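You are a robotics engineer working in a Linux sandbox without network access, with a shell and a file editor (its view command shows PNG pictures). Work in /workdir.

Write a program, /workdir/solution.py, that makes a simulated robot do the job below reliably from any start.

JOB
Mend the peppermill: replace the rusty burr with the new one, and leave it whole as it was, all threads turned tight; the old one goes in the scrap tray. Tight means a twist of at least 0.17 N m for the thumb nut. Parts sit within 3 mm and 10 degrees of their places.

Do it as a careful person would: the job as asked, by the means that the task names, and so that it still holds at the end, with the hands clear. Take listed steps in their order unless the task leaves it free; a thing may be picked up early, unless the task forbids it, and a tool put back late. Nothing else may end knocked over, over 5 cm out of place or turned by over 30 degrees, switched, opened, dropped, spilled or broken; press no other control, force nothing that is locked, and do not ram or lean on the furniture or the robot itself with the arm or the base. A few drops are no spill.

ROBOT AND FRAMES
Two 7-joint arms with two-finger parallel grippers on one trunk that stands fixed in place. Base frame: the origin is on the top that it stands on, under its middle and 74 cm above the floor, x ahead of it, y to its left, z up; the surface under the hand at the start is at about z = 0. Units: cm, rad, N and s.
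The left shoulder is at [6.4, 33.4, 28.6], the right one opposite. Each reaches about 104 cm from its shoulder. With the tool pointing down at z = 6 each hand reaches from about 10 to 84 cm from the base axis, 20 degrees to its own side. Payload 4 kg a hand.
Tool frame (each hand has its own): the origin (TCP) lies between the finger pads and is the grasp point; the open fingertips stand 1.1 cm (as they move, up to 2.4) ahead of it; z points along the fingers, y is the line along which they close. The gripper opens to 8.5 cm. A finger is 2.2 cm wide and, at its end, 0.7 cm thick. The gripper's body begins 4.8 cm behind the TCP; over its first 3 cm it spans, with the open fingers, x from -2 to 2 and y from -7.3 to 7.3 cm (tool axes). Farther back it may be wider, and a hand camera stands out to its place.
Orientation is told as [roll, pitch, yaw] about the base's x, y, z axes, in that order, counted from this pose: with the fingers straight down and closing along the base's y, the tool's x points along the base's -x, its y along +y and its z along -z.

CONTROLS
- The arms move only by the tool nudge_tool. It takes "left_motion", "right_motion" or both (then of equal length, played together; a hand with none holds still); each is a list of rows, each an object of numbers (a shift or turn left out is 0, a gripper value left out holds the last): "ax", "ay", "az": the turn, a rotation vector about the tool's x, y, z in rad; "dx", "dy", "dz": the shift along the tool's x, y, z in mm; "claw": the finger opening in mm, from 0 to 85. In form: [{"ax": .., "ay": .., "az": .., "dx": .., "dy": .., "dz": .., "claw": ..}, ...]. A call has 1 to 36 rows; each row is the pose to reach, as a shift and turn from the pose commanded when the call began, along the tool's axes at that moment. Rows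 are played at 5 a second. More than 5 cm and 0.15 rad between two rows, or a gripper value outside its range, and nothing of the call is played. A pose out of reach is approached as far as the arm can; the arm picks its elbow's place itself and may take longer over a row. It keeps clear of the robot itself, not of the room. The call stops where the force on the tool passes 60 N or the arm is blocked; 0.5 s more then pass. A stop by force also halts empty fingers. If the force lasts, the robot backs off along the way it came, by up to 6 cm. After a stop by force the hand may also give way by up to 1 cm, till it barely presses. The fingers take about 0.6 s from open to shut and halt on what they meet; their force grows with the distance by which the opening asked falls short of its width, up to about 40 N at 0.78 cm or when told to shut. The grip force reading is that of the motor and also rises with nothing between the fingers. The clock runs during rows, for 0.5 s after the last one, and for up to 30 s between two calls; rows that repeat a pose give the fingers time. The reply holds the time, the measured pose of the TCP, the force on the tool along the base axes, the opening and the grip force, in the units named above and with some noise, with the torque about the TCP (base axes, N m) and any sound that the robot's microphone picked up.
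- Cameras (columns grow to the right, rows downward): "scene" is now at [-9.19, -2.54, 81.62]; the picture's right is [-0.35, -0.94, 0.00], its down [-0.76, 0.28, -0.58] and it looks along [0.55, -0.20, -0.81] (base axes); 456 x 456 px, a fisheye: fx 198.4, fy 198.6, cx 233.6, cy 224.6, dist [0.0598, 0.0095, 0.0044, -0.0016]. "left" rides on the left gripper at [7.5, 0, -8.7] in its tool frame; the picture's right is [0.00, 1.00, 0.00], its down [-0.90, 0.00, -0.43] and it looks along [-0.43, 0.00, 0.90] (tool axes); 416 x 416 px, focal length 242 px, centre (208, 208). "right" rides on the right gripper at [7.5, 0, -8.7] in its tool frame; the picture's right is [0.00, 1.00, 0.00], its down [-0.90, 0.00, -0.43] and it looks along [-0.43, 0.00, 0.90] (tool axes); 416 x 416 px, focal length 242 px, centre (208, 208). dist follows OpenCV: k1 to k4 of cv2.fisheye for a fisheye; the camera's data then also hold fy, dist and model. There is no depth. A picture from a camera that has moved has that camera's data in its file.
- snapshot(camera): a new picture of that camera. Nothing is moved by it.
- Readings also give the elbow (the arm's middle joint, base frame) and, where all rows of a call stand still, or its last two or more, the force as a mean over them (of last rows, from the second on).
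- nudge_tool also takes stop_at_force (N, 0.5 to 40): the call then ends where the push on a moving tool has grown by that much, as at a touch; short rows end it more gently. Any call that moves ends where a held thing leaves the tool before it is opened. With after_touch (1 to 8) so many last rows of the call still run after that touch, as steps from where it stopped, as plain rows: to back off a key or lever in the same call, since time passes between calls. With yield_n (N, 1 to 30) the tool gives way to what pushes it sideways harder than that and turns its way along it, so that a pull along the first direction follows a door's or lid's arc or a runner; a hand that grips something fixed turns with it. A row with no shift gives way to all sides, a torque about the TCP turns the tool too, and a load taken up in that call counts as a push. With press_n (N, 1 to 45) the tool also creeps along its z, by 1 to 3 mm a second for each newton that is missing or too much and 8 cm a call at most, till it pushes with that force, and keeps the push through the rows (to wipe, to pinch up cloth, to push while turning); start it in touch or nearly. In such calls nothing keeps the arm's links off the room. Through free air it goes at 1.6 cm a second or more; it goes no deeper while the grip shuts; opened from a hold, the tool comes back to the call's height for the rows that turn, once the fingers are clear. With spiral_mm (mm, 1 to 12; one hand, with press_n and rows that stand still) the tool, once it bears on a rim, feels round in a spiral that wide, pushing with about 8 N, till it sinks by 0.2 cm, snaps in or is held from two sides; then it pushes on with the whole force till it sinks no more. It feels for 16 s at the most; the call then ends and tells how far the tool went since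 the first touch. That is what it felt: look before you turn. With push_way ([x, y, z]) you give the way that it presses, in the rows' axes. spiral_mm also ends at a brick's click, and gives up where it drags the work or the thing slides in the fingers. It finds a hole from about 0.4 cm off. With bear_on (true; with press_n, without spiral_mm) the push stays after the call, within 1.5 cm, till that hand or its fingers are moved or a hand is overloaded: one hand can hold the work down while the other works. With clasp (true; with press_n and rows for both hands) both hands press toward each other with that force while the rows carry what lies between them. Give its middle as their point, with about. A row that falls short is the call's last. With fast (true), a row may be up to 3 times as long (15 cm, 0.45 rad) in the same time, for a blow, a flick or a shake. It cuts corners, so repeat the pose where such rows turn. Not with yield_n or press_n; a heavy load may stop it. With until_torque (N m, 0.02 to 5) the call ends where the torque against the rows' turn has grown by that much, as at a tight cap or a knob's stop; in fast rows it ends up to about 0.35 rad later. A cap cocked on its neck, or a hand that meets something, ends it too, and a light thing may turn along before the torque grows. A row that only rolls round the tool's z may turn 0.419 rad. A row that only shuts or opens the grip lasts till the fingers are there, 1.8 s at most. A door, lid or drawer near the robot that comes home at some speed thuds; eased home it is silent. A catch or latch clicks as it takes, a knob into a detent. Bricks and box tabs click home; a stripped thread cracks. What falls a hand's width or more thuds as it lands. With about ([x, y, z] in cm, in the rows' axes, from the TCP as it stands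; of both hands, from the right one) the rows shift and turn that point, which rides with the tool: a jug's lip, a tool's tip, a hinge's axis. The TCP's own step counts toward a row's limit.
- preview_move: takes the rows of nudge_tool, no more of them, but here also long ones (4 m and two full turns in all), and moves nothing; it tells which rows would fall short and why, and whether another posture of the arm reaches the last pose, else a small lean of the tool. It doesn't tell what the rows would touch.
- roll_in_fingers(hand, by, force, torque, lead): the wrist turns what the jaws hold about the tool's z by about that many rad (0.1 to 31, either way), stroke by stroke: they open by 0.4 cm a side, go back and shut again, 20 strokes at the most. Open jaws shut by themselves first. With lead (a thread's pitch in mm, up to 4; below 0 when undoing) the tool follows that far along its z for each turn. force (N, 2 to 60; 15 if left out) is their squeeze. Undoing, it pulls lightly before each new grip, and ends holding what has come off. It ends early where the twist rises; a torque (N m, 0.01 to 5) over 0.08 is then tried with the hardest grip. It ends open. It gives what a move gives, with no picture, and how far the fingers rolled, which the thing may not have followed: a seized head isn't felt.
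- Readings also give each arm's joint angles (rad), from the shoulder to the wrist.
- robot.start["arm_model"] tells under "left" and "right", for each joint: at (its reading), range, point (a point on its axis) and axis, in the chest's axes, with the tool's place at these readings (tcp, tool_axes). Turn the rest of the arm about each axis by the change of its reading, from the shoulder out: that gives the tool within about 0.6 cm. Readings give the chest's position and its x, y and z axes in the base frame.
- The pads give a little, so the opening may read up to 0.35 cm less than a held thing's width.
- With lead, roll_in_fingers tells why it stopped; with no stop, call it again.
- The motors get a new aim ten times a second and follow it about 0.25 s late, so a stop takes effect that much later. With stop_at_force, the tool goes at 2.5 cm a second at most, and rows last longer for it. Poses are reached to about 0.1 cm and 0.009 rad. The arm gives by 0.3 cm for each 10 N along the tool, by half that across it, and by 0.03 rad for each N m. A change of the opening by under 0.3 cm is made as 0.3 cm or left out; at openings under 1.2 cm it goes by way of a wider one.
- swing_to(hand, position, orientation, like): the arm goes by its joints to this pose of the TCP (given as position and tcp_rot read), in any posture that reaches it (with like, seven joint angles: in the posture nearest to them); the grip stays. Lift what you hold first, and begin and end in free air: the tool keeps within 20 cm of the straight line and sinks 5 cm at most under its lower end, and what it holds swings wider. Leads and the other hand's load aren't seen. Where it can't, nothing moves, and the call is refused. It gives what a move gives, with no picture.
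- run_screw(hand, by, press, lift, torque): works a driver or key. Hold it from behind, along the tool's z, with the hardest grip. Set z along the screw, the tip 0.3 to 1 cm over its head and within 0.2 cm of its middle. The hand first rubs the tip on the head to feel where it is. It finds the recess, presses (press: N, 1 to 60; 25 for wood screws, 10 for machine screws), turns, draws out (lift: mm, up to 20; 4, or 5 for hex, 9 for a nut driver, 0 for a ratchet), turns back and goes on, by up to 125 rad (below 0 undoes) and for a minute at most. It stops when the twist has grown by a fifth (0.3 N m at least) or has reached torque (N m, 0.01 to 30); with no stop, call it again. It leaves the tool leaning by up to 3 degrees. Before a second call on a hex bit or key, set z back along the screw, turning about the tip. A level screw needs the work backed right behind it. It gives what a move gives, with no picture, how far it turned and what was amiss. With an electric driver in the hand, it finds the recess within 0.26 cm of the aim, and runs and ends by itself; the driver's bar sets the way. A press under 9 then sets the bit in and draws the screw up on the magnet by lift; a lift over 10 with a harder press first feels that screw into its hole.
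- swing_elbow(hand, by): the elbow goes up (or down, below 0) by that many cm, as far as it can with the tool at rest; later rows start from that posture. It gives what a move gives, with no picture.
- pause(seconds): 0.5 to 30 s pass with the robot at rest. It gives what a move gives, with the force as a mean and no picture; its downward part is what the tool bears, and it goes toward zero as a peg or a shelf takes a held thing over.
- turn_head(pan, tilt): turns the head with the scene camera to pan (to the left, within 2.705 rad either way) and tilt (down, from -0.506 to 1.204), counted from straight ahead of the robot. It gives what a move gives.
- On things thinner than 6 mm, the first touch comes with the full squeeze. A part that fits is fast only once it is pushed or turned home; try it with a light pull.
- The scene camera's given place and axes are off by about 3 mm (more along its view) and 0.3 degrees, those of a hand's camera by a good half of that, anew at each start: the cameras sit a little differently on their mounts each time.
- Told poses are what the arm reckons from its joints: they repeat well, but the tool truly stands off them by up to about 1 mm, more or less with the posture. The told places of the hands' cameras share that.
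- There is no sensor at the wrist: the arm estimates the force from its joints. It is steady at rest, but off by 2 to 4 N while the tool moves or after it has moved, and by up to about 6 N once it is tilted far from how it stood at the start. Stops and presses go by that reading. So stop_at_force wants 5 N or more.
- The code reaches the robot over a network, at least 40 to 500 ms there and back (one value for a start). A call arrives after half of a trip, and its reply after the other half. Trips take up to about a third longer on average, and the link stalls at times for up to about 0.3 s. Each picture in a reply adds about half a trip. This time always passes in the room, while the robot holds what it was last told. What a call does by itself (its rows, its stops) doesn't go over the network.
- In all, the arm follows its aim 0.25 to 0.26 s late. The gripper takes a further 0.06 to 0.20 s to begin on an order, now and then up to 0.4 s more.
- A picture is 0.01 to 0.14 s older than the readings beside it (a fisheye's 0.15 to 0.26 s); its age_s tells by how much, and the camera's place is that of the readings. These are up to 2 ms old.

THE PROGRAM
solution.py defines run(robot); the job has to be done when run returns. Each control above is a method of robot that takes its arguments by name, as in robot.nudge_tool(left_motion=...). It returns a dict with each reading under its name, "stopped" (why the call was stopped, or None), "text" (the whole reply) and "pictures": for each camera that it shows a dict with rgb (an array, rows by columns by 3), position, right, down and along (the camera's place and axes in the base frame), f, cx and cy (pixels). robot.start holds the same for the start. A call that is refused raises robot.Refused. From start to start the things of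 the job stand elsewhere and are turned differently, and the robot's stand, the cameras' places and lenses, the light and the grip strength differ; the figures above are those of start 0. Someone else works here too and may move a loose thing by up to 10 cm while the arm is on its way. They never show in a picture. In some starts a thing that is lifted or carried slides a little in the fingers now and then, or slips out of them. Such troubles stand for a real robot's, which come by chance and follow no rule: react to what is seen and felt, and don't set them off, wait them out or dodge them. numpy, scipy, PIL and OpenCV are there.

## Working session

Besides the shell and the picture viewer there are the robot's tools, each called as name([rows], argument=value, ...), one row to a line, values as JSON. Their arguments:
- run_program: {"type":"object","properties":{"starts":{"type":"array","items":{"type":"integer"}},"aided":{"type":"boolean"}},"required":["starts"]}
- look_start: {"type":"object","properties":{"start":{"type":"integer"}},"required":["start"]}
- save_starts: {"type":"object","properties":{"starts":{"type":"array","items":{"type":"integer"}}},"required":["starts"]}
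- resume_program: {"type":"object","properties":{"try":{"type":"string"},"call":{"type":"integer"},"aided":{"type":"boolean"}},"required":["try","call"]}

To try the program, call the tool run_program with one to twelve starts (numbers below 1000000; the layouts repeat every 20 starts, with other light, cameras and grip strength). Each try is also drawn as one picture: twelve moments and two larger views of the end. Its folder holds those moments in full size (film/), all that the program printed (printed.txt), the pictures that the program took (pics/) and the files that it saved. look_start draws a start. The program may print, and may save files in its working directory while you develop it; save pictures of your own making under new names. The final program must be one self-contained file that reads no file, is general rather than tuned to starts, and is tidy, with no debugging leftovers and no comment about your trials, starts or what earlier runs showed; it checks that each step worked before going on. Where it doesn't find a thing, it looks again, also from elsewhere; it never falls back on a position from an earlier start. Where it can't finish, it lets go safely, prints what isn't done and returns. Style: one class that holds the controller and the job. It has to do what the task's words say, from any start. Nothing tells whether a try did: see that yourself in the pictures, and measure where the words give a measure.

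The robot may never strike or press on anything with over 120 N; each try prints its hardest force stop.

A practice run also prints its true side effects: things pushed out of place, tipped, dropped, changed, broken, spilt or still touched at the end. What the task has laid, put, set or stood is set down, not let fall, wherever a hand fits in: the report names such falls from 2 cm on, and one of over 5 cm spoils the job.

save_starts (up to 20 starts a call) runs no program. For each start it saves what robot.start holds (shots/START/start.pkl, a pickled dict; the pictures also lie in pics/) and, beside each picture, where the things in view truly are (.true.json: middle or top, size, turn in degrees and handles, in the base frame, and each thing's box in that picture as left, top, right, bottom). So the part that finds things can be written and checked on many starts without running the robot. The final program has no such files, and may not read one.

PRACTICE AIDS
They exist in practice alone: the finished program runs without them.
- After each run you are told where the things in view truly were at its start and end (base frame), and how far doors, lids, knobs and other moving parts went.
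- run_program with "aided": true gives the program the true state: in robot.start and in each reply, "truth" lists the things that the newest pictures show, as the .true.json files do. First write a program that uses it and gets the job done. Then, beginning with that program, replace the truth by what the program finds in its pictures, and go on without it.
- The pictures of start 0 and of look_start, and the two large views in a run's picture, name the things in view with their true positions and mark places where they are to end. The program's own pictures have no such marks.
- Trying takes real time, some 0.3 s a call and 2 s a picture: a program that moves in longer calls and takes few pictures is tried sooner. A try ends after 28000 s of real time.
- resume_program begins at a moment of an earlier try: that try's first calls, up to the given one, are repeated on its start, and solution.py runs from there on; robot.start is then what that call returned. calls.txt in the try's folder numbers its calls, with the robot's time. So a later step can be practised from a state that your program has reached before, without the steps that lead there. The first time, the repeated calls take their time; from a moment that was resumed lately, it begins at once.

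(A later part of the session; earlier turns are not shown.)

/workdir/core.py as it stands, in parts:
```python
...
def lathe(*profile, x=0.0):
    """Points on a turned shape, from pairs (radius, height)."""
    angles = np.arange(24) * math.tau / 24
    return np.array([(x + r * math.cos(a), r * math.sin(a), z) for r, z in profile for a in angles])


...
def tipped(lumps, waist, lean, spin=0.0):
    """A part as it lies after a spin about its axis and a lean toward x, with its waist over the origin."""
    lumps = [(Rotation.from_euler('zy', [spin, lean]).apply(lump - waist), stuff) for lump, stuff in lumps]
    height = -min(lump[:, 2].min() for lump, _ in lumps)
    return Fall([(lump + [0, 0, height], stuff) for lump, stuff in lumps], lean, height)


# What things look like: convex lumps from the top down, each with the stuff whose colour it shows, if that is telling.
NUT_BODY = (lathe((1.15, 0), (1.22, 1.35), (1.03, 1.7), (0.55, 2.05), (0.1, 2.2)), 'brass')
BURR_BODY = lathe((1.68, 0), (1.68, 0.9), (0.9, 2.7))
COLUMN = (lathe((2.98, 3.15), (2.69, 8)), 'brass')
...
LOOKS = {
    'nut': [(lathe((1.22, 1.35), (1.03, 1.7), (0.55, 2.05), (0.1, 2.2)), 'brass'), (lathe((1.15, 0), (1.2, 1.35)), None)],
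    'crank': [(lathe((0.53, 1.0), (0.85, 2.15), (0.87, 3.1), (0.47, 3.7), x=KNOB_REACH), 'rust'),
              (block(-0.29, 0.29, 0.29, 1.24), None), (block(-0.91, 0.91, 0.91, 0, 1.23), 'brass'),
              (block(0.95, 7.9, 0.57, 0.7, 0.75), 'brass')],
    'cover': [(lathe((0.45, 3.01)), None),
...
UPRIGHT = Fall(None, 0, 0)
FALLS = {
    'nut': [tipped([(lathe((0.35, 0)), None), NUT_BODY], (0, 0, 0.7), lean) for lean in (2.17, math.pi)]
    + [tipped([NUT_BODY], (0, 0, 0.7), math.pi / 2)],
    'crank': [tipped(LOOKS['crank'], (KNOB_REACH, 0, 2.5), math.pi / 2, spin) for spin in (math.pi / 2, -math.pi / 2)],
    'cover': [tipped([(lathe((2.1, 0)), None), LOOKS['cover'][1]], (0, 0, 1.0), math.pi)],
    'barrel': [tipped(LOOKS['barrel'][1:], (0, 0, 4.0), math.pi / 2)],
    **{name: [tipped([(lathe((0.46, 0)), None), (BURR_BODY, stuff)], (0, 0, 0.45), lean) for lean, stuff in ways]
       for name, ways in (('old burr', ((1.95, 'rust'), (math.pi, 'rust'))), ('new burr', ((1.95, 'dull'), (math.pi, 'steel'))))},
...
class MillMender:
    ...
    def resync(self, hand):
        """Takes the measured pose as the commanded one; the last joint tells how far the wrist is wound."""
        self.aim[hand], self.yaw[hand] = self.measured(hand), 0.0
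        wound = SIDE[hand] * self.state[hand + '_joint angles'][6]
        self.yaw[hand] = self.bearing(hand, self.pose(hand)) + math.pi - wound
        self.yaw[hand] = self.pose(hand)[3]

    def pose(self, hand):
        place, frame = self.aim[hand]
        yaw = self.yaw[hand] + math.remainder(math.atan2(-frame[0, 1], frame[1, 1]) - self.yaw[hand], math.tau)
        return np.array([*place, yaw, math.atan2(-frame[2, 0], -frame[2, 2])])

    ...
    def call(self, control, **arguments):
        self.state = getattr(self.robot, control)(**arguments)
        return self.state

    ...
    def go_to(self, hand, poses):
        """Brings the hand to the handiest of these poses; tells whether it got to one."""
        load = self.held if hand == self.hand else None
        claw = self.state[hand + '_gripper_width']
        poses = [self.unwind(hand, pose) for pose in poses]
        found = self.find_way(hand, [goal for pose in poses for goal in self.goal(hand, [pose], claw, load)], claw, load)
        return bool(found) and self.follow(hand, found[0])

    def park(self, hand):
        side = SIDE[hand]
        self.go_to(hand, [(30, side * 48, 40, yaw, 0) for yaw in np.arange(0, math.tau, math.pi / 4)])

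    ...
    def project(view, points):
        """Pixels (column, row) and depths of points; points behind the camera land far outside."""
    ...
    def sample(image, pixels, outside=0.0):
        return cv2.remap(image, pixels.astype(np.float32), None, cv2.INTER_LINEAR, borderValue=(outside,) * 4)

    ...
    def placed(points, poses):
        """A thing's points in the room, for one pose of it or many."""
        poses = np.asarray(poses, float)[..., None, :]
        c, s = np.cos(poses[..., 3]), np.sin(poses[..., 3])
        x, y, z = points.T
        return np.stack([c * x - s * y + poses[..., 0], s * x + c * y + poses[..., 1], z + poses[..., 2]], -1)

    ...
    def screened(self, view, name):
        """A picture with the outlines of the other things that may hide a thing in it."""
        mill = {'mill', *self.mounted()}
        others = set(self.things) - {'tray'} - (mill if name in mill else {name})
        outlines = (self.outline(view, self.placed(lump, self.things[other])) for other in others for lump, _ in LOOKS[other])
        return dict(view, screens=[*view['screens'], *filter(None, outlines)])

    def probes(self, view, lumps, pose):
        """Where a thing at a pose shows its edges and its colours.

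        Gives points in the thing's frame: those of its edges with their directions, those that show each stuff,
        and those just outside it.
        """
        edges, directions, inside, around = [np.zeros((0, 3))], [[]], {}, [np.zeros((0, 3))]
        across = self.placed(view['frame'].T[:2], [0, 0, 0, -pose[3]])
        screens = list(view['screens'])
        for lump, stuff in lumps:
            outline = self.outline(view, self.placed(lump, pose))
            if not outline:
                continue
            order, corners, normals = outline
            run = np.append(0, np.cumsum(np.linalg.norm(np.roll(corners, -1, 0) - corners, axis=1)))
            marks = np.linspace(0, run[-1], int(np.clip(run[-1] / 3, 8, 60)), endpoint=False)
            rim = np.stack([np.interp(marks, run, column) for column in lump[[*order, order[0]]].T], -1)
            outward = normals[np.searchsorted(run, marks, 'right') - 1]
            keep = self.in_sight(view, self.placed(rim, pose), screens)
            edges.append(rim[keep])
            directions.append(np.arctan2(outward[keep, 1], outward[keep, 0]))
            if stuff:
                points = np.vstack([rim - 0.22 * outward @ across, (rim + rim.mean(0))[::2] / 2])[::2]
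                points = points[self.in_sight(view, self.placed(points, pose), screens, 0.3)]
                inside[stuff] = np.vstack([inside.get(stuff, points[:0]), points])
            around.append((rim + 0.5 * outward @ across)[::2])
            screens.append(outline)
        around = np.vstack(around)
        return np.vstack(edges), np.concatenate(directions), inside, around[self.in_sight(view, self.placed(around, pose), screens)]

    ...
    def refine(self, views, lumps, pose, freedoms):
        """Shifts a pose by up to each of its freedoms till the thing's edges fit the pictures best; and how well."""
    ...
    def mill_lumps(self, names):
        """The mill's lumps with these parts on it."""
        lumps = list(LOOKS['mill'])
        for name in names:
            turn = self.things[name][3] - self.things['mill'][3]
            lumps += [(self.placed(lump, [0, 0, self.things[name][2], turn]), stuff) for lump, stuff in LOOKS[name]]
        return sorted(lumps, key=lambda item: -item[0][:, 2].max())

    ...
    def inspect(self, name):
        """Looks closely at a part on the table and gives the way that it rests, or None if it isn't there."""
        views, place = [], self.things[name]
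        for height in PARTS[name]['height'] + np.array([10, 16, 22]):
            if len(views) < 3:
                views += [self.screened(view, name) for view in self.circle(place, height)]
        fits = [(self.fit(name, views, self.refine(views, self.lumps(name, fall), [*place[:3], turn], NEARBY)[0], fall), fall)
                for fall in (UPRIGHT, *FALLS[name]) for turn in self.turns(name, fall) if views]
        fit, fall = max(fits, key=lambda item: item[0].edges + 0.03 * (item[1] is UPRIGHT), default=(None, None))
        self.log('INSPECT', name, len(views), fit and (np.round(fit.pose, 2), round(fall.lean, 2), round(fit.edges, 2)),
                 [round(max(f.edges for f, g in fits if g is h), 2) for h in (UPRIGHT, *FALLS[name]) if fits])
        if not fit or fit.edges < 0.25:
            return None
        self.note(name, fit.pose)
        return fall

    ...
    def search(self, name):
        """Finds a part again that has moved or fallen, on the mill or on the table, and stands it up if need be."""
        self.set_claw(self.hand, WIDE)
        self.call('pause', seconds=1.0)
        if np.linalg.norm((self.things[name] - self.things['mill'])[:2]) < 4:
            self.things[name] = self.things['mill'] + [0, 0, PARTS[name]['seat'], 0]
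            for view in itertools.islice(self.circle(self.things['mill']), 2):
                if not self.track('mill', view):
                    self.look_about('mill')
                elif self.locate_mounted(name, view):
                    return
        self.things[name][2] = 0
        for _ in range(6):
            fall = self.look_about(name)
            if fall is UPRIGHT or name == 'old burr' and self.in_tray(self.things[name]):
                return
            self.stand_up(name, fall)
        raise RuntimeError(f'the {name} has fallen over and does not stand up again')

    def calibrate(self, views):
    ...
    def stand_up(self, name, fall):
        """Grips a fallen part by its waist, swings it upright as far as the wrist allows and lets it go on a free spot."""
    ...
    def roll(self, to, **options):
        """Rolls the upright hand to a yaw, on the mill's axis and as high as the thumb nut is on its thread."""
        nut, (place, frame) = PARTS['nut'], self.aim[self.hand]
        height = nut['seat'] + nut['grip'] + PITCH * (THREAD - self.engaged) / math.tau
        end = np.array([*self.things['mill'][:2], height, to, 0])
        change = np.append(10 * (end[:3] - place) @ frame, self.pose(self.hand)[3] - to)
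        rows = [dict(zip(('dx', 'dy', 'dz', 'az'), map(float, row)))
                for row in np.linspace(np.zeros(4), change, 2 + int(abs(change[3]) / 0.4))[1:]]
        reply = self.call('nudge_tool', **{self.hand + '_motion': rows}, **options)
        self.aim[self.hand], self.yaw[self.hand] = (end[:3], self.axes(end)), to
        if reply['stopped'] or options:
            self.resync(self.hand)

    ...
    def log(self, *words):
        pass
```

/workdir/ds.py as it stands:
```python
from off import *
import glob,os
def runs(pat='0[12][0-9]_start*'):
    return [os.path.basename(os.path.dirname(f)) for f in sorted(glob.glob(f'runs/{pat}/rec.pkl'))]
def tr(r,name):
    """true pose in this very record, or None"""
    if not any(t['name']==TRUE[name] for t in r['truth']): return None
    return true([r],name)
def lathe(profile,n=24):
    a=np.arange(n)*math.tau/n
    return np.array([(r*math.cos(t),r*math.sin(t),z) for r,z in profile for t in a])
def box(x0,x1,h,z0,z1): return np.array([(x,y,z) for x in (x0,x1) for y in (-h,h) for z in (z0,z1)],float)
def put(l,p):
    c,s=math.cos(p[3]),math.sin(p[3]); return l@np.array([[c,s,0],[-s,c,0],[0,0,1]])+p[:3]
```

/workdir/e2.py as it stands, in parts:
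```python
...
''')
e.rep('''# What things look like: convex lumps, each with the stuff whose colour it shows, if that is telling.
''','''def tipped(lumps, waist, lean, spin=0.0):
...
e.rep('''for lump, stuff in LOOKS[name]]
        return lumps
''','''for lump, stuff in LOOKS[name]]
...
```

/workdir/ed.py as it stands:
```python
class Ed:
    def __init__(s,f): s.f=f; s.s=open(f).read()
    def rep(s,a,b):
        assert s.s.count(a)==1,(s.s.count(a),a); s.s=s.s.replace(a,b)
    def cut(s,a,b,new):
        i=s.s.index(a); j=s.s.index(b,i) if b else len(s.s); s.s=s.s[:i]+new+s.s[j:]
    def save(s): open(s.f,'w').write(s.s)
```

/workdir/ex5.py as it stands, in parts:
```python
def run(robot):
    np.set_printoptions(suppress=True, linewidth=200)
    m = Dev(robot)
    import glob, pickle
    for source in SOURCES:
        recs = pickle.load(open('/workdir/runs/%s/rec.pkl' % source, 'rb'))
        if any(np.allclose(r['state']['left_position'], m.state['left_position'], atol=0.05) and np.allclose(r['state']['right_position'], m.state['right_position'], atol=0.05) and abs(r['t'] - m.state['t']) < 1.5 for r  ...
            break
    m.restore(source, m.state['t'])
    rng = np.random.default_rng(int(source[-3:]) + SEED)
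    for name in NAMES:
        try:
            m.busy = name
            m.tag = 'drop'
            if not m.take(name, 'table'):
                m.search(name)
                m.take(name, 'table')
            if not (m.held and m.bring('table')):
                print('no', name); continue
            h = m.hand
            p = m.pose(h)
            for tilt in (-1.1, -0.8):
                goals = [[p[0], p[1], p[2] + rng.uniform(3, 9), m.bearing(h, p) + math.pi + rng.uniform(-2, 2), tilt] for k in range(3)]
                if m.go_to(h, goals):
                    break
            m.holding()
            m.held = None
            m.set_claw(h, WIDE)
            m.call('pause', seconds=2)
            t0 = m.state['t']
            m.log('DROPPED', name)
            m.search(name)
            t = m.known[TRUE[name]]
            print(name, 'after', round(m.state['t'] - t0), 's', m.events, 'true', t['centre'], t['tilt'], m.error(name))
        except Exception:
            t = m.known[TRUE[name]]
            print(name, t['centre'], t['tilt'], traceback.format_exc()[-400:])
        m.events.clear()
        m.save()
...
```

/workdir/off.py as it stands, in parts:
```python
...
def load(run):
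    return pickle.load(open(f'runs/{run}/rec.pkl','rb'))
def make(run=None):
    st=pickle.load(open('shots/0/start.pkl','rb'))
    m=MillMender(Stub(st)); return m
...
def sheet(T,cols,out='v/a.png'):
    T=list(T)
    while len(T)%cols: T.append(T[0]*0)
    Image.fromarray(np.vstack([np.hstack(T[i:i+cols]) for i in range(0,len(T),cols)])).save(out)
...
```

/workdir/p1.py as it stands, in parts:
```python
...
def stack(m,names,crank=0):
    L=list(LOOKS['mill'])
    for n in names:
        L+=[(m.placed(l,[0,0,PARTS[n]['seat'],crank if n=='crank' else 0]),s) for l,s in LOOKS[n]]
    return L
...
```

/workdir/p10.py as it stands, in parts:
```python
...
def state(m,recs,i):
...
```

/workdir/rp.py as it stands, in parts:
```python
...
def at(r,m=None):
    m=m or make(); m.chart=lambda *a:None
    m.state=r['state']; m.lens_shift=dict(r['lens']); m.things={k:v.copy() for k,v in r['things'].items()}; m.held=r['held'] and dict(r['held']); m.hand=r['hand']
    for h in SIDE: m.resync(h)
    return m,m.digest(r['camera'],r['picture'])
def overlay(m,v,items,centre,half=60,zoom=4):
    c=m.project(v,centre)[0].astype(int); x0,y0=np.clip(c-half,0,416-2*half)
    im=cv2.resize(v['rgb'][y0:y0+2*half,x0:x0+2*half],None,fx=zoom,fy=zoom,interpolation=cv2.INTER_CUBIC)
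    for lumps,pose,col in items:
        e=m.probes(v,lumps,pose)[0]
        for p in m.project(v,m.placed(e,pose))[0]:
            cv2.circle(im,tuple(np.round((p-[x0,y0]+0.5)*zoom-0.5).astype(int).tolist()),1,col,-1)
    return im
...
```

```bash
cd /workdir; awk '$1>=604 && $1<=626' runs/036_start412/log.txt | grep -v 'fit\|PIC' | sed -e 's/  */ /g' -e 's/F \[[^]]*\]//' | cut -c1-210 | head -24; python3 - <<'E'
import pickle
s=pickle.load(open('shots/0/start.pkl','rb'))
for h in ('left','right'):
    print([j['range'] for j in s['arm_model'][h]['joints']] if 'joints' in s['arm_model'][h] else s['arm_model'][h])
E
cat > t5.py <<'E'
from rp import *
import sys, itertools
T=[]
for run in sys.argv[1:]:
    for r in load(run):
        if r['tag']=='near nut':
            m,v=at(r); t=[t for t in r['truth'] if t['name']=='thumb nut']
            if not t: continue
            im=overlay(m,v,[],np.array(t[0]['centre']),half=28,zoom=5); cv2.putText(im,'%s'%t[0]['tilt'],(2,12),0,0.45,(255,255,255),1)
            T.append(np.uint8(255*(im/255)**0.7))
sheet(T,4)
E
python3 t5.py 036_start412
```

```text
 604.3 . pause l {'seconds': 2} [47.32, 50.45, 13.52] [-0.004, 1.098, 2.327]  w 8.51 q [-0.9, 0.8, 0.1, 1.9, 2.0, -1.3, -0.4] e [24.0, 59.0, 56.0] 
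 604.3 DROPPED cover
 604.3 SEARCH cover
 605.1 . nudge l [47.32, 50.45, 13.52] [-0.004, 1.098, 2.327]  w 8.51 q [-0.9, 0.8, 0.1, 1.9, 2.0, -1.3, -0.4] e [24.0, 59.0, 56.0] 
 606.7 . pause l {'seconds': 1.0} [47.32, 50.45, 13.52] [-0.004, 1.098, 2.327]  w 8.51 q [-0.9, 0.8, 0.1, 1.9, 2.0, -1.3, -0.4] e [24.0, 59.0, 56.0] 
 610.1 . nudge l [48.89, 48.75, 31.43] [0.0, -0.002, 1.136]  w 8.51 q [-0.2, 0.4, 0.3, 1.4, 3.1, -1.4, -0.7] e [21.0, 36.0, 68.0] 
 613.5 . nudge l [48.84, 48.65, 31.35] [0.0, -0.008, 2.711]  w 8.51 q [0.0, 0.4, 0.6, 1.4, 2.9, -1.4, -2.2] e [22.0, 33.0, 67.0] 
 617.3 . nudge l [49.65, 47.88, 12.84] [0.003, 0.004, 1.114]  w 8.51 q [-0.0, 0.6, 0.5, 1.7, 2.8, -0.9, -0.5] e [30.0, 34.0, 63.0] 
 618.5 . nudge l [49.7, 47.85, 19.94] [0.002, 0.003, 1.115]  w 8.51 q [0.0, 0.5, 0.5, 1.6, 2.9, -1.1, -0.5] e [26.0, 33.0, 66.0] 
 621.7 . nudge l [49.73, 47.88, 12.9] [0.003, -0.005, 2.681]  w 8.51 q [0.2, 0.7, 0.9, 1.7, 2.5, -1.0, -1.8] e [33.0, 27.0, 60.0] 
 625.2 . nudge l [49.67, 47.84, 12.93] [-0.004, 0.002, -2.026]  w 8.51 q [0.4, 1.0, 1.4, 1.7, 2.2, -1.3, -3.1] e [38.0, 20.0, 52.0] 
 625.2 refused [49.6 47.9 13. 5.8 0. ] left hand would fall short: row 1, 2 (row 1: joint 6, 7 at its end (1 is at the shoulder); short by 0.2 cm and 0.524 rad; another posture of the arm reaches the last pose
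 625.2 refused [49.6 47.9 13. 5.8 0. ] left hand would fall short: row 1, 2 (row 1: joint 6, 7 at its end (1 is at the shoulder); short by 0.2 cm and 0.524 rad; another posture of the arm reaches the last pose
 625.2 refused [49.6 47.9 13. 5.8 0. ] left hand would fall short: row 1, 2 (row 1: joint 6, 7 at its end (1 is at the shoulder); short by 0.2 cm and 0.524 rad; another posture of the arm reaches the last pose
 625.2 INSPECT cover 3 (array([49.58, 47.97, 0. , 0. ]), 0, np.float64(0.69)) [np.float64(0.69), np.float64(0.37)]
 625.2 INSPECTED cover 0 true [49.7, 48.0, 1.5] 0
 625.2 SEARCHED cover [49.58 47.97 0. 0. ] err [-0.12 -0.03 0. -0. ] tilt 0
 625.2 refused [68.8 28.9 10.2 3.9 0. ] left hand would fall short: row 1, 2, 3, 4 (row 1: joint 7 at its end (1 is at the shoulder); short by 8.5 cm and 0.07 rad; another posture of the arm reaches the last po
 625.2 refused [68.8 28.9 10.2 3.9 0. ] left hand would fall short: row 1, 2, 3, 4 (row 1: joint 7 at its end (1 is at the shoulder); short by 8.5 cm and 0.07 rad; another posture of the arm reaches the last po
 625.2 refused [68.8 28.9 10.2 3.9 0. ] left hand would fall short: row 1, 2, 3, 4 (row 1: joint 7 at its end (1 is at the shoulder); short by 3.4 cm and 0.052 rad; another posture of the arm reaches the last p
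 625.2 refused [68.8 28.9 10.2 0.8 0. ] left hand would fall short: row 4 (row 4: joint 7 at its end (1 is at the shoulder); short by 5.6 cm and 3.386 rad; another posture of the arm reaches the last pose)
 625.2 refused [68.8 28.9 10.2 0.8 0. ] left hand would fall short: row 4 (row 4: joint 7 at its end (1 is at the shoulder); short by 5.5 cm and 3.386 rad; another posture of the arm reaches the last pose)
 625.2 refused [68.8 28.9 10.2 0.8 0. ] left hand would fall short: row 4 (row 4: joint 7 at its end (1 is at the shoulder); short by 5.6 cm and 3.386 rad; another posture of the arm reaches the last pose)
 625.2 refused [68.8 28.9 10.2 3.9 0. ] left hand would fall short: row 1, 2, 3, 4 (row 1: joint 7 at its end (1 is at the shoulder); short by 8.5 cm and 0.07 rad; another posture of the arm reaches the last po
{'at': [0.80948, 0.35168, 0.05515, 0.90757, -0.01955, 1.88321, 2.37853], 'range': [[-3.05433, 3.05433], [-2.19911, 2.19911], [-3.05433, 3.05433], [0.03491, 2.53073], [-3.05433, 3.05433], [-2.04204, 2.04204], [-3.05433, 3.05433]], 'point': [[6.0, 33.0, -12.83], [6.39, 33.37, 0.0], [11.85, 28.56, 19.75], [16.41, 22.85, 39.49], [30.3, 8.67, 45.88], [37.57, 1.68, 49.13], [37.55, 1.68, 32.38]], 'axis': [[0.0, 0.0, -1.0], [0.724, 0.6898, 0.0], [0.2376, -0.2494, 0.9388], [0.6872, 0.7263, 0.019], [0.6873, -0.6583, 0.3069], [0.6916, 0.7223, 0.0004], [0.0, 0.0005, -1.0]], 'slides': [False, False, False, False, False, False, False], 'tcp': [37.55, 1.69, 18.18], 'tool_axes': [[-1.0, 0.0007, 0.0], [0.0007, 1.0, 0.0005], [0.0, 0.0005, -1.0]]}
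{'at': [1.39434, -0.38275, 0.89343, 1.57115, 0.30299, 1.80729, 2.67524], 'range': [[-3.05433, 3.05433], [-2.19911, 2.19911], [-3.05433, 3.05433], [0.03491, 2.53073], [-3.05433, 3.05433], [-2.04204, 2.04204], [-3.05433, 3.05433]], 'point': [[6.0, -33.0, -12.83], [6.53, -33.09, 0.0], [5.78, -40.94, 19.52], [4.09, -48.15, 39.22], [21.89, -38.55, 44.28], [31.09, -33.92, 46.75], [31.07, -33.89, 30.01]], 'axis': [[0.0, 0.0, 1.0], [-0.9845, 0.1756, 0.0], [0.0656, 0.3676, -0.9277], [-0.49, 0.8217, 0.291], [-0.8693, -0.4356, -0.2337], [-0.4482, 0.8939, 0.0009], [0.001, -0.0005, 1.0]], 'slides': [False, False, False, False, False, False, False], 'tcp': [31.05, -33.88, 15.8], 'tool_axes': [[-1.0, 0.0016, 0.001], [0.0016, 1.0, 0.0005], [-0.001, 0.0005, -1.0]]}
```

View /workdir/v/a.png

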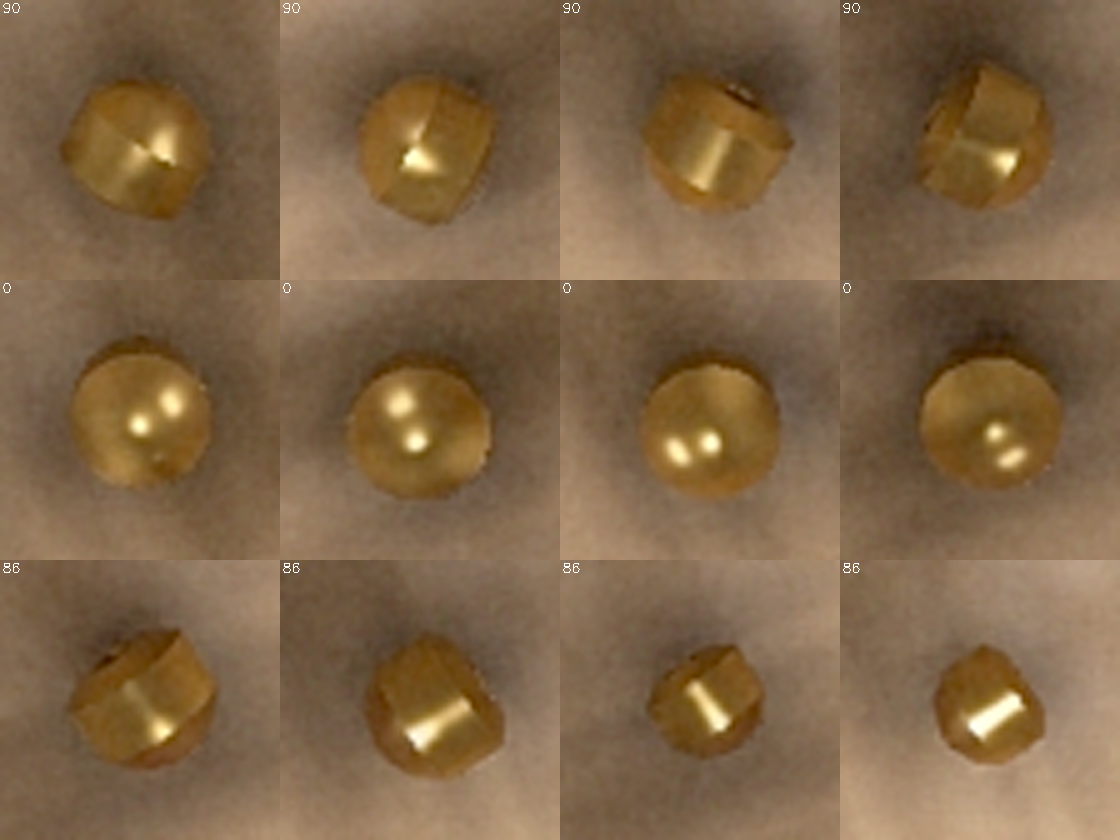

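```bash
cd /workdir; cat > e4.py <<'E'
from ed import Ed
e=Ed('core.py')
e.rep('''        for lump, stuff in lumps:
            outline''','''        eye = self.placed(view['position'][None] - pose[:3], [0, 0, 0, -pose[3]])
        for lump, stuff in sorted(lumps, key=lambda item: (-round(item[0][:, 2].max(), 1), np.linalg.norm(item[0].mean(0) - eye))):
            outline''')
e.rep("return sorted(lumps, key=lambda item: -item[0][:, 2].max())","return lumps")
e.rep("convex lumps from the top down, each","convex lumps, each")
e.save()
E
python3 e4.py; cat > t6.py <<'E'
from rp import *
import core, sys, itertools
from scipy.optimize import minimize
L=core.lathe
sets=[]
for run in ('034_start412','036_start412'):
    for tag,G in itertools.groupby(load(run),key=lambda r:r['tag']):
        if tag!='near nut': continue
        m=make(); m.log=lambda *a:None; V=[]; t=None
        for r in G:
            m,v=at(r,m); V.append(m.screened(v,'nut')); t=([t for t in r['truth'] if t['name']=='thumb nut'] or [t])[0]
        sets.append((m,V,t))
def shape(p):
    r0,z0,r1,z1,r2,z2,r3,z3,h=p
    return [(L((0.35,-0.01)),None),(L((0.4,0),(r0,z0)),None),(L((r0,z0),(r1,z1)),'brass'),(L((r1,z1),(r2,z2),(r3,z3),(0.1,h)),'brass')]
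def falls(p): return [tipped(shape(p),(0,0,0.7),l) for l in (0,math.pi/2,2.17,math.pi)]
def best(m,V,lumps,c,turns):
    return max((m.refine(V,lumps,[*c[:2],0,y],[[.5,0,0,0],[0,.5,0,0],[0,0,0,0.4]]) for y in turns),key=lambda f:f[1])
p0=np.array([1.15,0.1,1.22,1.35,1.03,1.7,0.55,2.05,2.2])
def table(p):
    out=[]
    for m,V,t in sets:
        F=[best(m,V,f.lumps,t['centre'],np.arange(8)*math.tau/8 if 0<f.lean<3 else [0]) for f in falls(p)]
        print(t['tilt'],'old upright %.2f'%best(m,V,LOOKS['nut'],t['centre'],[0])[1],np.round([f[1] for f in F],2)); out.append(F)
    return out
F=table(p0)
idx=lambda t:int(np.argmin(np.abs(np.array([0,90,124,180])-t['tilt'])))
poses=[f[idx(t)][0] for f,(m,V,t) in zip(F,sets)]
def cost(p):
    fs=falls(p)
    return -np.mean([m.refine(V,fs[idx(t)].lumps,q,[[.08,0,0,0],[0,.08,0,0]])[1] for (m,V,t),q in zip(sets,poses)])
p=p0.copy(); c=cost(p)
for step in (0.08,0.04):
  for it in range(2):
    for i in range(len(p)):
        for s in (step,-step):
            while True:
                q=p.copy(); q[i]+=s; d=cost(q)
                if d<c-1e-4 and q[1]>=0: p,c=q,d
                else: break
print(np.round(p,2),c); F=table(p)
T=[]
for (m,V,t),f in zip(sets,F):
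    T+=[overlay(m,v,[(falls(p)[idx(t)].lumps,f[idx(t)][0],(0,255,0))],np.array(t['centre']),half=28,zoom=5) for v in V[:4]]
sheet(T,4)
E
python3 t6.py
```

```text
180 old upright 0.46 [0.47 0.32 0.39 0.51]
90 old upright 0.52 [0.53 0.45 0.38 0.37]
0 old upright 0.64 [0.64 0.36 0.39 0.34]
86 old upright 0.57 [0.58 0.49 0.41 0.4 ]
[1.11 0.22 1.22 1.39 0.99 1.7  0.55 2.05 2.2 ] -0.5553532875448788
180 old upright 0.46 [0.5  0.35 0.4  0.48]
90 old upright 0.52 [0.56 0.52 0.4  0.4 ]
0 old upright 0.64 [0.64 0.41 0.41 0.38]
86 old upright 0.57 [0.61 0.59 0.43 0.44]
```

View /workdir/v/a.png

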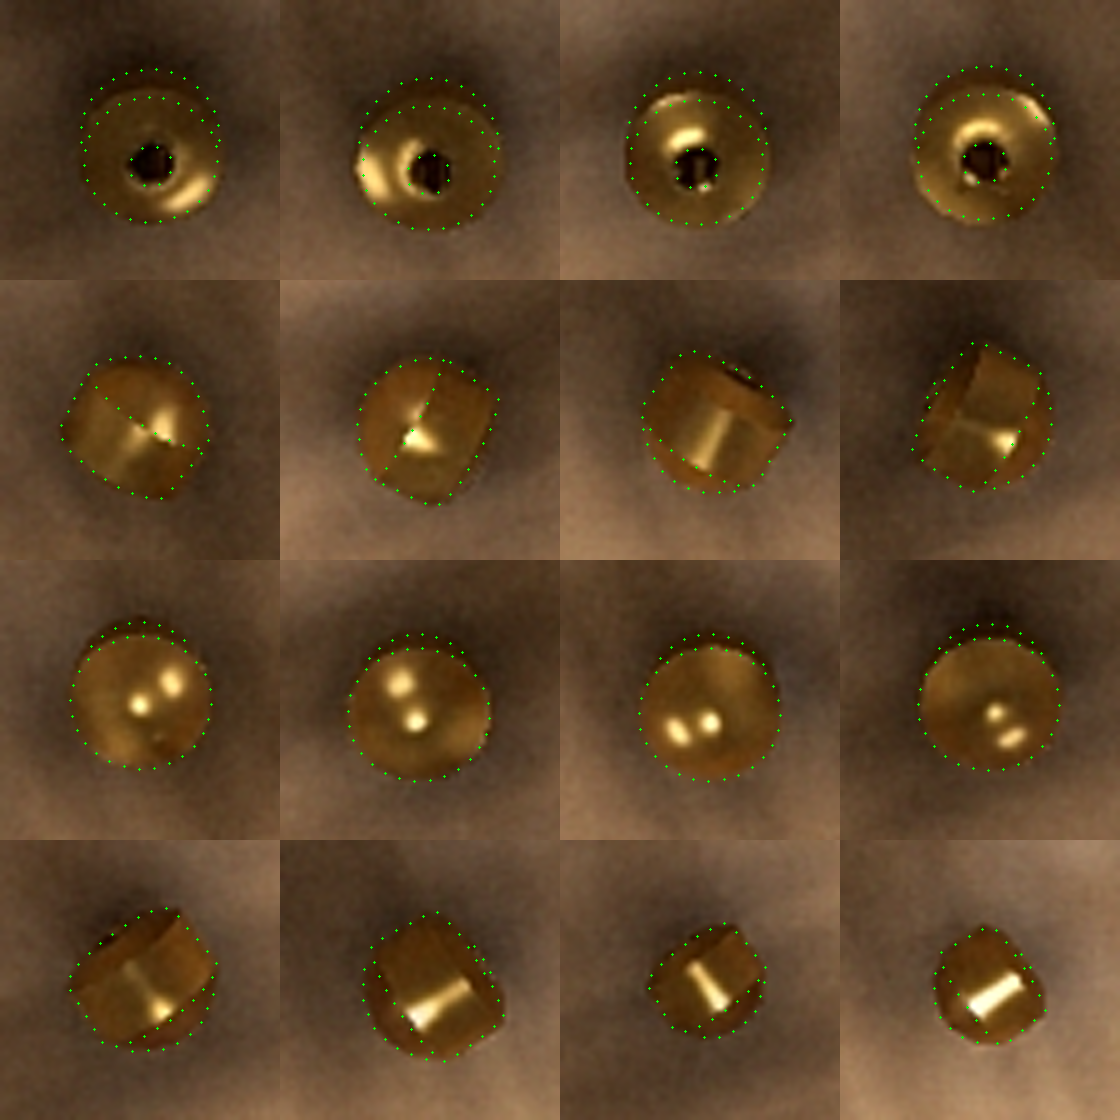

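```bash
cd /workdir; cat > t7.py <<'E'
from rp import *
import core, sys, itertools
L=core.lathe
sets=[]
for run in sys.argv[1:]:
    for tag,G in itertools.groupby(load(run),key=lambda r:r['tag']):
        if tag!='near nut': continue
        m=make(); m.log=lambda *a:None; V=[]; t=None
        for r in G:
            m,v=at(r,m); V.append(m.screened(v,'nut')); t=([t for t in r['truth'] if t['name']=='thumb nut'] or [t])[0]
        sets.append((m,V,t))
def shape(p):
    r0,z0,r1,z1,r2,z2,r3,z3,h=p
    return [(L((0.35,-0.01)),None),(L((0.4,0),(r0,z0),(r1,z1),(r2,z2),(r3,z3),(0.1,h)),'brass')]
def falls(p): return [tipped(shape(p),(0,0,0.7),l) for l in (0,math.pi/2,2.17,math.pi)]
def best(m,V,lumps,c,turns):
    return max((m.refine(V,lumps,[*c[:2],0,y],[[.5,0,0,0],[0,.5,0,0],[0,0,0,0.4]]) for y in turns),key=lambda f:f[1])
def miss(m,V,lumps,pose):
    out=[]
    for v in V:
        e,d=m.probes(v,lumps,pose)[:2]
        px=m.project(v,m.placed(e,pose))[0]; steps=np.linspace(-3,3,25)
        s=(m.sample(v['edge'],px+steps[:,None,None]*np.stack([np.cos(d),np.sin(d)],-1))*np.stack([np.cos(2*d),np.sin(2*d)],-1)).sum(-1)
        out.append(np.abs(steps[s.argmax(0)]))
    return np.concatenate(out).mean()
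def table(p):
    out=[]
    for m,V,t in sets:
        F=[best(m,V,f.lumps,t['centre'],np.arange(8)*math.tau/8 if 0<f.lean<3 else [0]) for f in falls(p)]
        o=best(m,V,LOOKS['nut'],t['centre'],[0])
        print(t['tilt'],len(V),'old upright %.2f %.2f'%(o[1],miss(m,V,LOOKS['nut'],o[0])),np.round([f[1] for f in F],2),np.round([miss(m,V,g.lumps,f[0]) for f,g in zip(F,falls(p))],2)); out.append(F)
    return out
p0=np.array([1.11,0.22,1.22,1.39,0.99,1.7,0.55,2.05,2.2])
F=table(p0)
idx=lambda t:int(np.argmin(np.abs(np.array([0,90,124,180])-t['tilt'])))
poses=[f[idx(t)][0] for f,(m,V,t) in zip(F,sets)]
def cost(p):
    fs=falls(p)
    return -np.mean([m.refine(V,fs[idx(t)].lumps,q,[[.08,0,0,0],[0,.08,0,0]])[1] for (m,V,t),q in zip(sets,poses)])
p=p0.copy(); c=cost(p)
for step in (0.06,0.03):
  for it in range(2):
    for i in range(len(p)):
        for s in (step,-step):
            while True:
                q=p.copy(); q[i]+=s; d=cost(q)
                if d<c-1e-4 and q[1]>=0: p,c=q,d
                else: break
print(np.round(p,2),c); F=table(p)
E
python3 t7.py 034_start412 036_start412
```

```text
180 4 old upright 0.46 1.42 [0.51 0.45 0.53 0.56] [1.19 1.36 0.98 0.81]
90 4 old upright 0.52 1.17 [0.55 0.64 0.57 0.44] [0.92 0.51 0.85 1.34]
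0 4 old upright 0.64 0.83 [0.65 0.56 0.58 0.46] [0.73 1.09 0.8  1.27]
86 4 old upright 0.57 1.06 [0.61 0.67 0.57 0.48] [0.9  0.45 0.92 1.23]
[1.17 0.28 1.22 1.33 0.96 1.79 0.55 2.05 2.2 ] -0.6485330460089643
180 4 old upright 0.46 1.42 [0.47 0.47 0.53 0.59] [1.35 1.36 1.02 0.63]
90 4 old upright 0.52 1.17 [0.53 0.65 0.57 0.44] [1.07 0.45 0.83 1.37]
0 4 old upright 0.64 0.83 [0.66 0.56 0.59 0.43] [0.57 1.   0.84 1.43]
86 4 old upright 0.57 1.06 [0.58 0.69 0.56 0.46] [0.94 0.45 0.97 1.32]
```

```bash
cd /workdir; cat > e5.py <<'E'
from ed import Ed
e=Ed('core.py')
e.rep('''NUT_BODY = (lathe((1.15, 0), (1.22, 1.35), (1.03, 1.7), (0.55, 2.05), (0.1, 2.2)), 'brass')
''','')
e.cut('''FALLS = {''','''    'crank': [tipped''','''NUT_BODY = lathe((0.4, 0), (1.17, 0.28), (1.22, 1.33), (0.96, 1.79), (0.55, 2.05), (0.1, 2.2))
FALLS = {
    'nut': [tipped([(lathe((0.35, 0)), None), (NUT_BODY, 'brass')], (0, 0, 0.8), lean) for lean in (math.pi / 2, 2.17, math.pi)],
''')
e.rep("[(lathe((0.46, 0)), None), (BURR_BODY, stuff)]","[(lathe((0.46, 0)), None), (lathe((1.68, 0)), None), (BURR_BODY, stuff)]")
e.rep('''            self.stand_up(name, fall)
''','''            self.stand_up(name, fall)
            self.straighten()
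''')
e.rep('''    def park(self, hand):''','''    def straighten(self):
        """Sets the hand upright, high over the table, and swings the arm back to its first posture if its wrist has flipped."""
        hand, start = self.hand, self.robot.start
        x, y = self.pose(hand)[:2]
        high = self.go_to(hand, [(x, y, 39, yaw, 0) for yaw in np.arange(0, math.tau, math.pi / 4)])
        if high and self.state[hand + '_joint angles'][5] < 0:
            self.call('swing_to', hand=hand, position=start[hand + '_position'], orientation=start[hand + '_tcp_rot'],
                      like=start[hand + '_joint angles'])
        self.resync(hand)

    def park(self, hand):''')
e.rep("np.array([10, 16, 22])","np.array([8, 14, 22])")
e.save()
e=Ed('ex5.py')
e.rep('''            m.log('DROPPED', name)
''','''            m.log('DROPPED', name)
            m.straighten()
''')
e.rep('''    rng = np''','''    robot.start = recs[0]['state']
    rng = np''')
e.rep('''goals = [[p[0], p[1], p[2] + rng.uniform(3, 9),''','''goals = [[p[0], p[1], p[2] + rng.uniform(1, 5),''')
e.save()
E
python3 e5.py; cat core.py dev.py ex5.py > solution.py
```

```text
(no output)
```

resume_program(try="028_start400", call=163, aided=true)

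```text
start 400: the program ran to its end; ended at 711 s after 338 calls; force stops 0; side effects: none; picture: runs/037_start400/film.png
truly, at the start (base frame, cm): new burr middle [63.1, -22.2, 1.4], turned 57.0 degrees; mill barrel middle [50.0, -21.0, 12.0], turned 0.0 degrees; domed cover middle [50.0, -21.0, 16.9], turned 0.0 degrees; mill crank middle [53.7, -21.0, 20.4], turned 0.0 degrees; thumb nut middle [50.0, -21.0, 20.8], turned 0.0 degrees; mill scrap top [82.2, -15.2, 0.4], turned 19.0 degrees; leaflet middle [30.4, 6.5, 13.3], turned -8.0 degrees
truly, at the end (base frame, cm): new burr middle [67.6, -13.3, 1.4], turned 67.0 degrees; mill barrel middle [35.1, -13.3, 4.0], turned -61.0 degrees; domed cover middle [44.2, -33.3, 1.5], turned -95.0 degrees; mill crank middle [70.3, -32.3, 1.9], turned -9.0 degrees; thumb nut middle [50.7, -39.1, 1.1], turned 52.0 degrees; mill scrap top [82.3, -15.2, 0.4], turned 19.0 degrees; leaflet middle [30.4, 6.5, 13.3], turned -8.0 degrees; pepper mill base middle [50.1, -21.0, 10.3], turned 1.0 degrees; white pizza box left front ear middle [24.6, 47.5, 0.2], turned to -0.0 degrees (shut 90.0, open 0.0); white pizza box left side middle [36.8, 47.6, 0.2], turned to 0.0 degrees (shut 90.0, open 0.0); white pizza box front wall middle [24.8, 36.0, 0.2], turned to -0.0 degrees (shut 90.0, open 0.0); white pizza box middle [36.8, 36.0, 0.2], turned -90.0 degrees; white pizza box wall top middle [22.0, 36.0, 0.2], turned to -0.0 degrees (shut 90.0, open 0.0); white pizza box inner wall middle [19.3, 36.0, 0.2], turned to 0.0 degrees (shut 90.0, open 0.0); white pizza box left back ear middle [48.9, 47.5, 0.2], turned to 0.0 degrees (shut 90.0, open 0.0)
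truly, parts that move: white pizza box right back ear turns from 90 (shut) to 0 (open) degrees: 0 at the start, 0 to 0 on the way, 0 at the end; white pizza box right side turns from 90 (shut) to 0 (open) degrees: 0 at the start, 0 to 0 on the way, 0 at the end; white pizza box right lid wing turns from 90 (shut) to 0 (open) degrees: 0 at the start, 0 to 0 on the way, 0 at the end; white pizza box back wall turns from 90 (shut) to 0 (open) degrees: -0 at the start, -0 to -0 on the way, -0 at the end; white pizza box right front ear turns from 90 (shut) to 0 (open) degrees: -0 at the start, -0 to -0 on the way, -0 at the end; white pizza box lid turns from 90 (shut) to 0 (open) degrees: 0 at the start, 0 to 0 on the way, 0 at the end; white pizza box left back ear turns from 90 (shut) to 0 (open) degrees: 0 at the start, 0 to 0 on the way, 0 at the end; white pizza box left lid wing turns from 90 (shut) to 0 (open) degrees: 0 at the start, 0 to 0 on the way, 0 at the end
nut after 80 s ['search nut', 'stand nut'] true [50.6, -38.6, 1.1] 0 [ 50.81 -38.6    0.     0.  ] err [ 0.21  0.    0.   -0.  ] tilt 0
new burr after 11 s ['search new burr'] true [67.4, -28.0, 1.4] 0 [ 67.61 -28.03   0.     0.  ] err [ 0.21 -0.03  0.    0.  ] tilt 0
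nut after 86 s ['search nut', 'stand nut'] true [50.7, -39.1, 1.1] 0 [ 50.87 -39.06   0.    -0.06] err [ 0.17  0.04  0.   -0.  ] tilt 0
new burr after 70 s ['search new burr', 'stand new burr'] true [67.6, -13.3, 1.4] 0 [ 67.75 -13.31   0.     0.  ] err [ 0.15 -0.01  0.   -0.  ] tilt 0
cover after 26 s ['search cover'] true [44.2, -33.3, 1.5] 0 [ 44.35 -33.26   0.    -0.03] err [0.15 0.04 0.   0.  ] tilt 0
crank after 14 s ['search crank'] true [70.3, -32.3, 1.9] 0 [ 66.8  -31.72   0.     6.12] err [ 0.17  0.    0.   -0.4 ] tilt 0
barrel after 9 s ['search barrel'] true [35.1, -13.3, 4.0] 0 [ 35.24 -13.24   0.     0.  ] err [0.14 0.06 0.   0.  ] tilt 0
```

resume_program(try="028_start413", call=164, aided=true)

```text
start 413: the program ran to its end; ended at 1103 s after 623 calls; force stops 0; side effects: none; picture: runs/038_start413/film.png
truly, at the start (base frame, cm): new burr middle [40.7, 38.0, 1.4], turned 81.0 degrees; mill barrel middle [55.0, 36.0, 12.0], turned 180.0 degrees; domed cover middle [55.0, 36.0, 16.9], turned 180.0 degrees; mill crank middle [51.3, 36.0, 20.4], turned 180.0 degrees; thumb nut middle [55.0, 36.0, 20.8], turned -180.0 degrees; mill scrap top [33.6, 52.3, 0.4], turned 108.0 degrees; leaflet middle [29.0, 10.9, 13.3], turned 0.0 degrees
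truly, at the end (base frame, cm): new burr middle [36.9, 44.9, 1.3], turned -16.0 degrees; mill barrel middle [76.1, 50.2, 4.0], turned -168.0 degrees; domed cover middle [84.0, 53.2, 1.5], turned -32.0 degrees; mill crank middle [58.9, 52.1, 1.9], turned 63.0 degrees; thumb nut middle [41.7, 30.3, 1.1], turned -105.0 degrees; rusty burr middle [33.5, 52.5, 1.8], turned 136.0 degrees; mill scrap top [33.6, 52.3, 0.4], turned 108.0 degrees; pepper mill base middle [55.0, 36.0, 10.3], turned -180.0 degrees; scrap tray middle [33.6, 52.3, 1.1], turned 108.0 degrees; leaflet middle [29.0, 10.9, 13.3], turned 0.0 degrees
truly, parts that move: white pizza box right lid wing turns from 90 (shut) to 0 (open) degrees: 0 at the start, 0 to 0 on the way, 0 at the end; white pizza box lid turns from 90 (shut) to 0 (open) degrees: 0 at the start, 0 to 0 on the way, 0 at the end; white pizza box lid flap turns from 90 (shut) to 0 (open) degrees: 0 at the start, 0 to 0 on the way, 0 at the end; white pizza box right back ear turns from 90 (shut) to 0 (open) degrees: 0 at the start, 0 to 0 on the way, 0 at the end; white pizza box back wall turns from 90 (shut) to 0 (open) degrees: -0 at the start, -0 to -0 on the way, -0 at the end; white pizza box left lid wing turns from 90 (shut) to 0 (open) degrees: 0 at the start, 0 to 0 on the way, 0 at the end; white pizza box left back ear turns from 90 (shut) to 0 (open) degrees: 0 at the start, 0 to 0 on the way, 0 at the end; white pizza box left side turns from 90 (shut) to 0 (open) degrees: 0 at the start, 0 to 0 on the way, 0 at the end
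nut after 131 s ['search nut', 'stand nut', 'stand nut'] true [61.7, 55.4, 1.1] 0 [61.7  55.29  0.   -0.1 ] err [ 0.   -0.11  0.    0.  ] tilt 0
new burr [36.9, 44.9, 1.3] 112 ~~~~~~~~^^^^^^
  File "solution.py", line 789, in search
    self.stand_up(name, fall)
    ~~~~~~~~~~~~~^^^^^^^^^^^^
  File "solution.py", line 1460, in stand_up
    super().stand_up(name, fall)
    ~~~~~~~~~~~~~~~~^^^^^^^^^^^^
  File "solution.py", line 1056, in stand_up
    raise RuntimeError(f'there is no way to grip the fallen {name}')
RuntimeError: there is no way to grip the fallen new burr

nut [41.7, 30.3, 1.1] 153 Traceback (most recent call last):
  File "solution.py", line 1546, in run
    m.search(name)
    ~~~~~~~~^^^^^^
  File "solution.py", line 1473, in search
    super().search(name)
    ~~~~~~~~~~~~~~^^^^^^
  File "solution.py", line 791, in search
    raise RuntimeError(f'the {name} has fallen over and does not stand up again')
RuntimeError: the nut has fallen over and does not stand up again

new burr [36.9, 44.9, 1.3] 112 ~~~~~~~~^^^^^^
  File "solution.py", line 789, in search
    self.stand_up(name, fall)
    ~~~~~~~~~~~~~^^^^^^^^^^^^
  File "solution.py", line 1460, in stand_up
    super().stand_up(name, fall)
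    ~~~~~~~~~~~~~~~~^^^^^^^^^^^^
  File "solution.py", line 1056, in stand_up
    raise RuntimeError(f'there is no way to grip the fallen {name}')
RuntimeError: there is no way to grip the fallen new burr

cover [84.0, 53.2, 1.5] 0 lution.py", line 1546, in run
    m.search(name)
    ~~~~~~~~^^^^^^
  File "solution.py", line 1473, in search
    super().search(name)
    ~~~~~~~~~~~~~~^^^^^^
  File "solution.py", line 786, in search
    fall = self.look_about(name)
  File "solution.py", line 771, in look_about
    raise RuntimeError(f'the {name} is not to be found anywhere')
RuntimeError: the cover is not to be found anywhere

crank after 31 s ['search crank'] true [58.9, 52.1, 1.9] 0 [57.18 48.72  0.    1.1 ] err [-0.04 -0.06  0.   -0.05] tilt 0
barrel after 16 s ['search barrel'] true [76.1, 50.2, 4.0] 0 [76.05 50.    0.    0.  ] err [-0.05 -0.2   0.    0.  ] tilt 0
```

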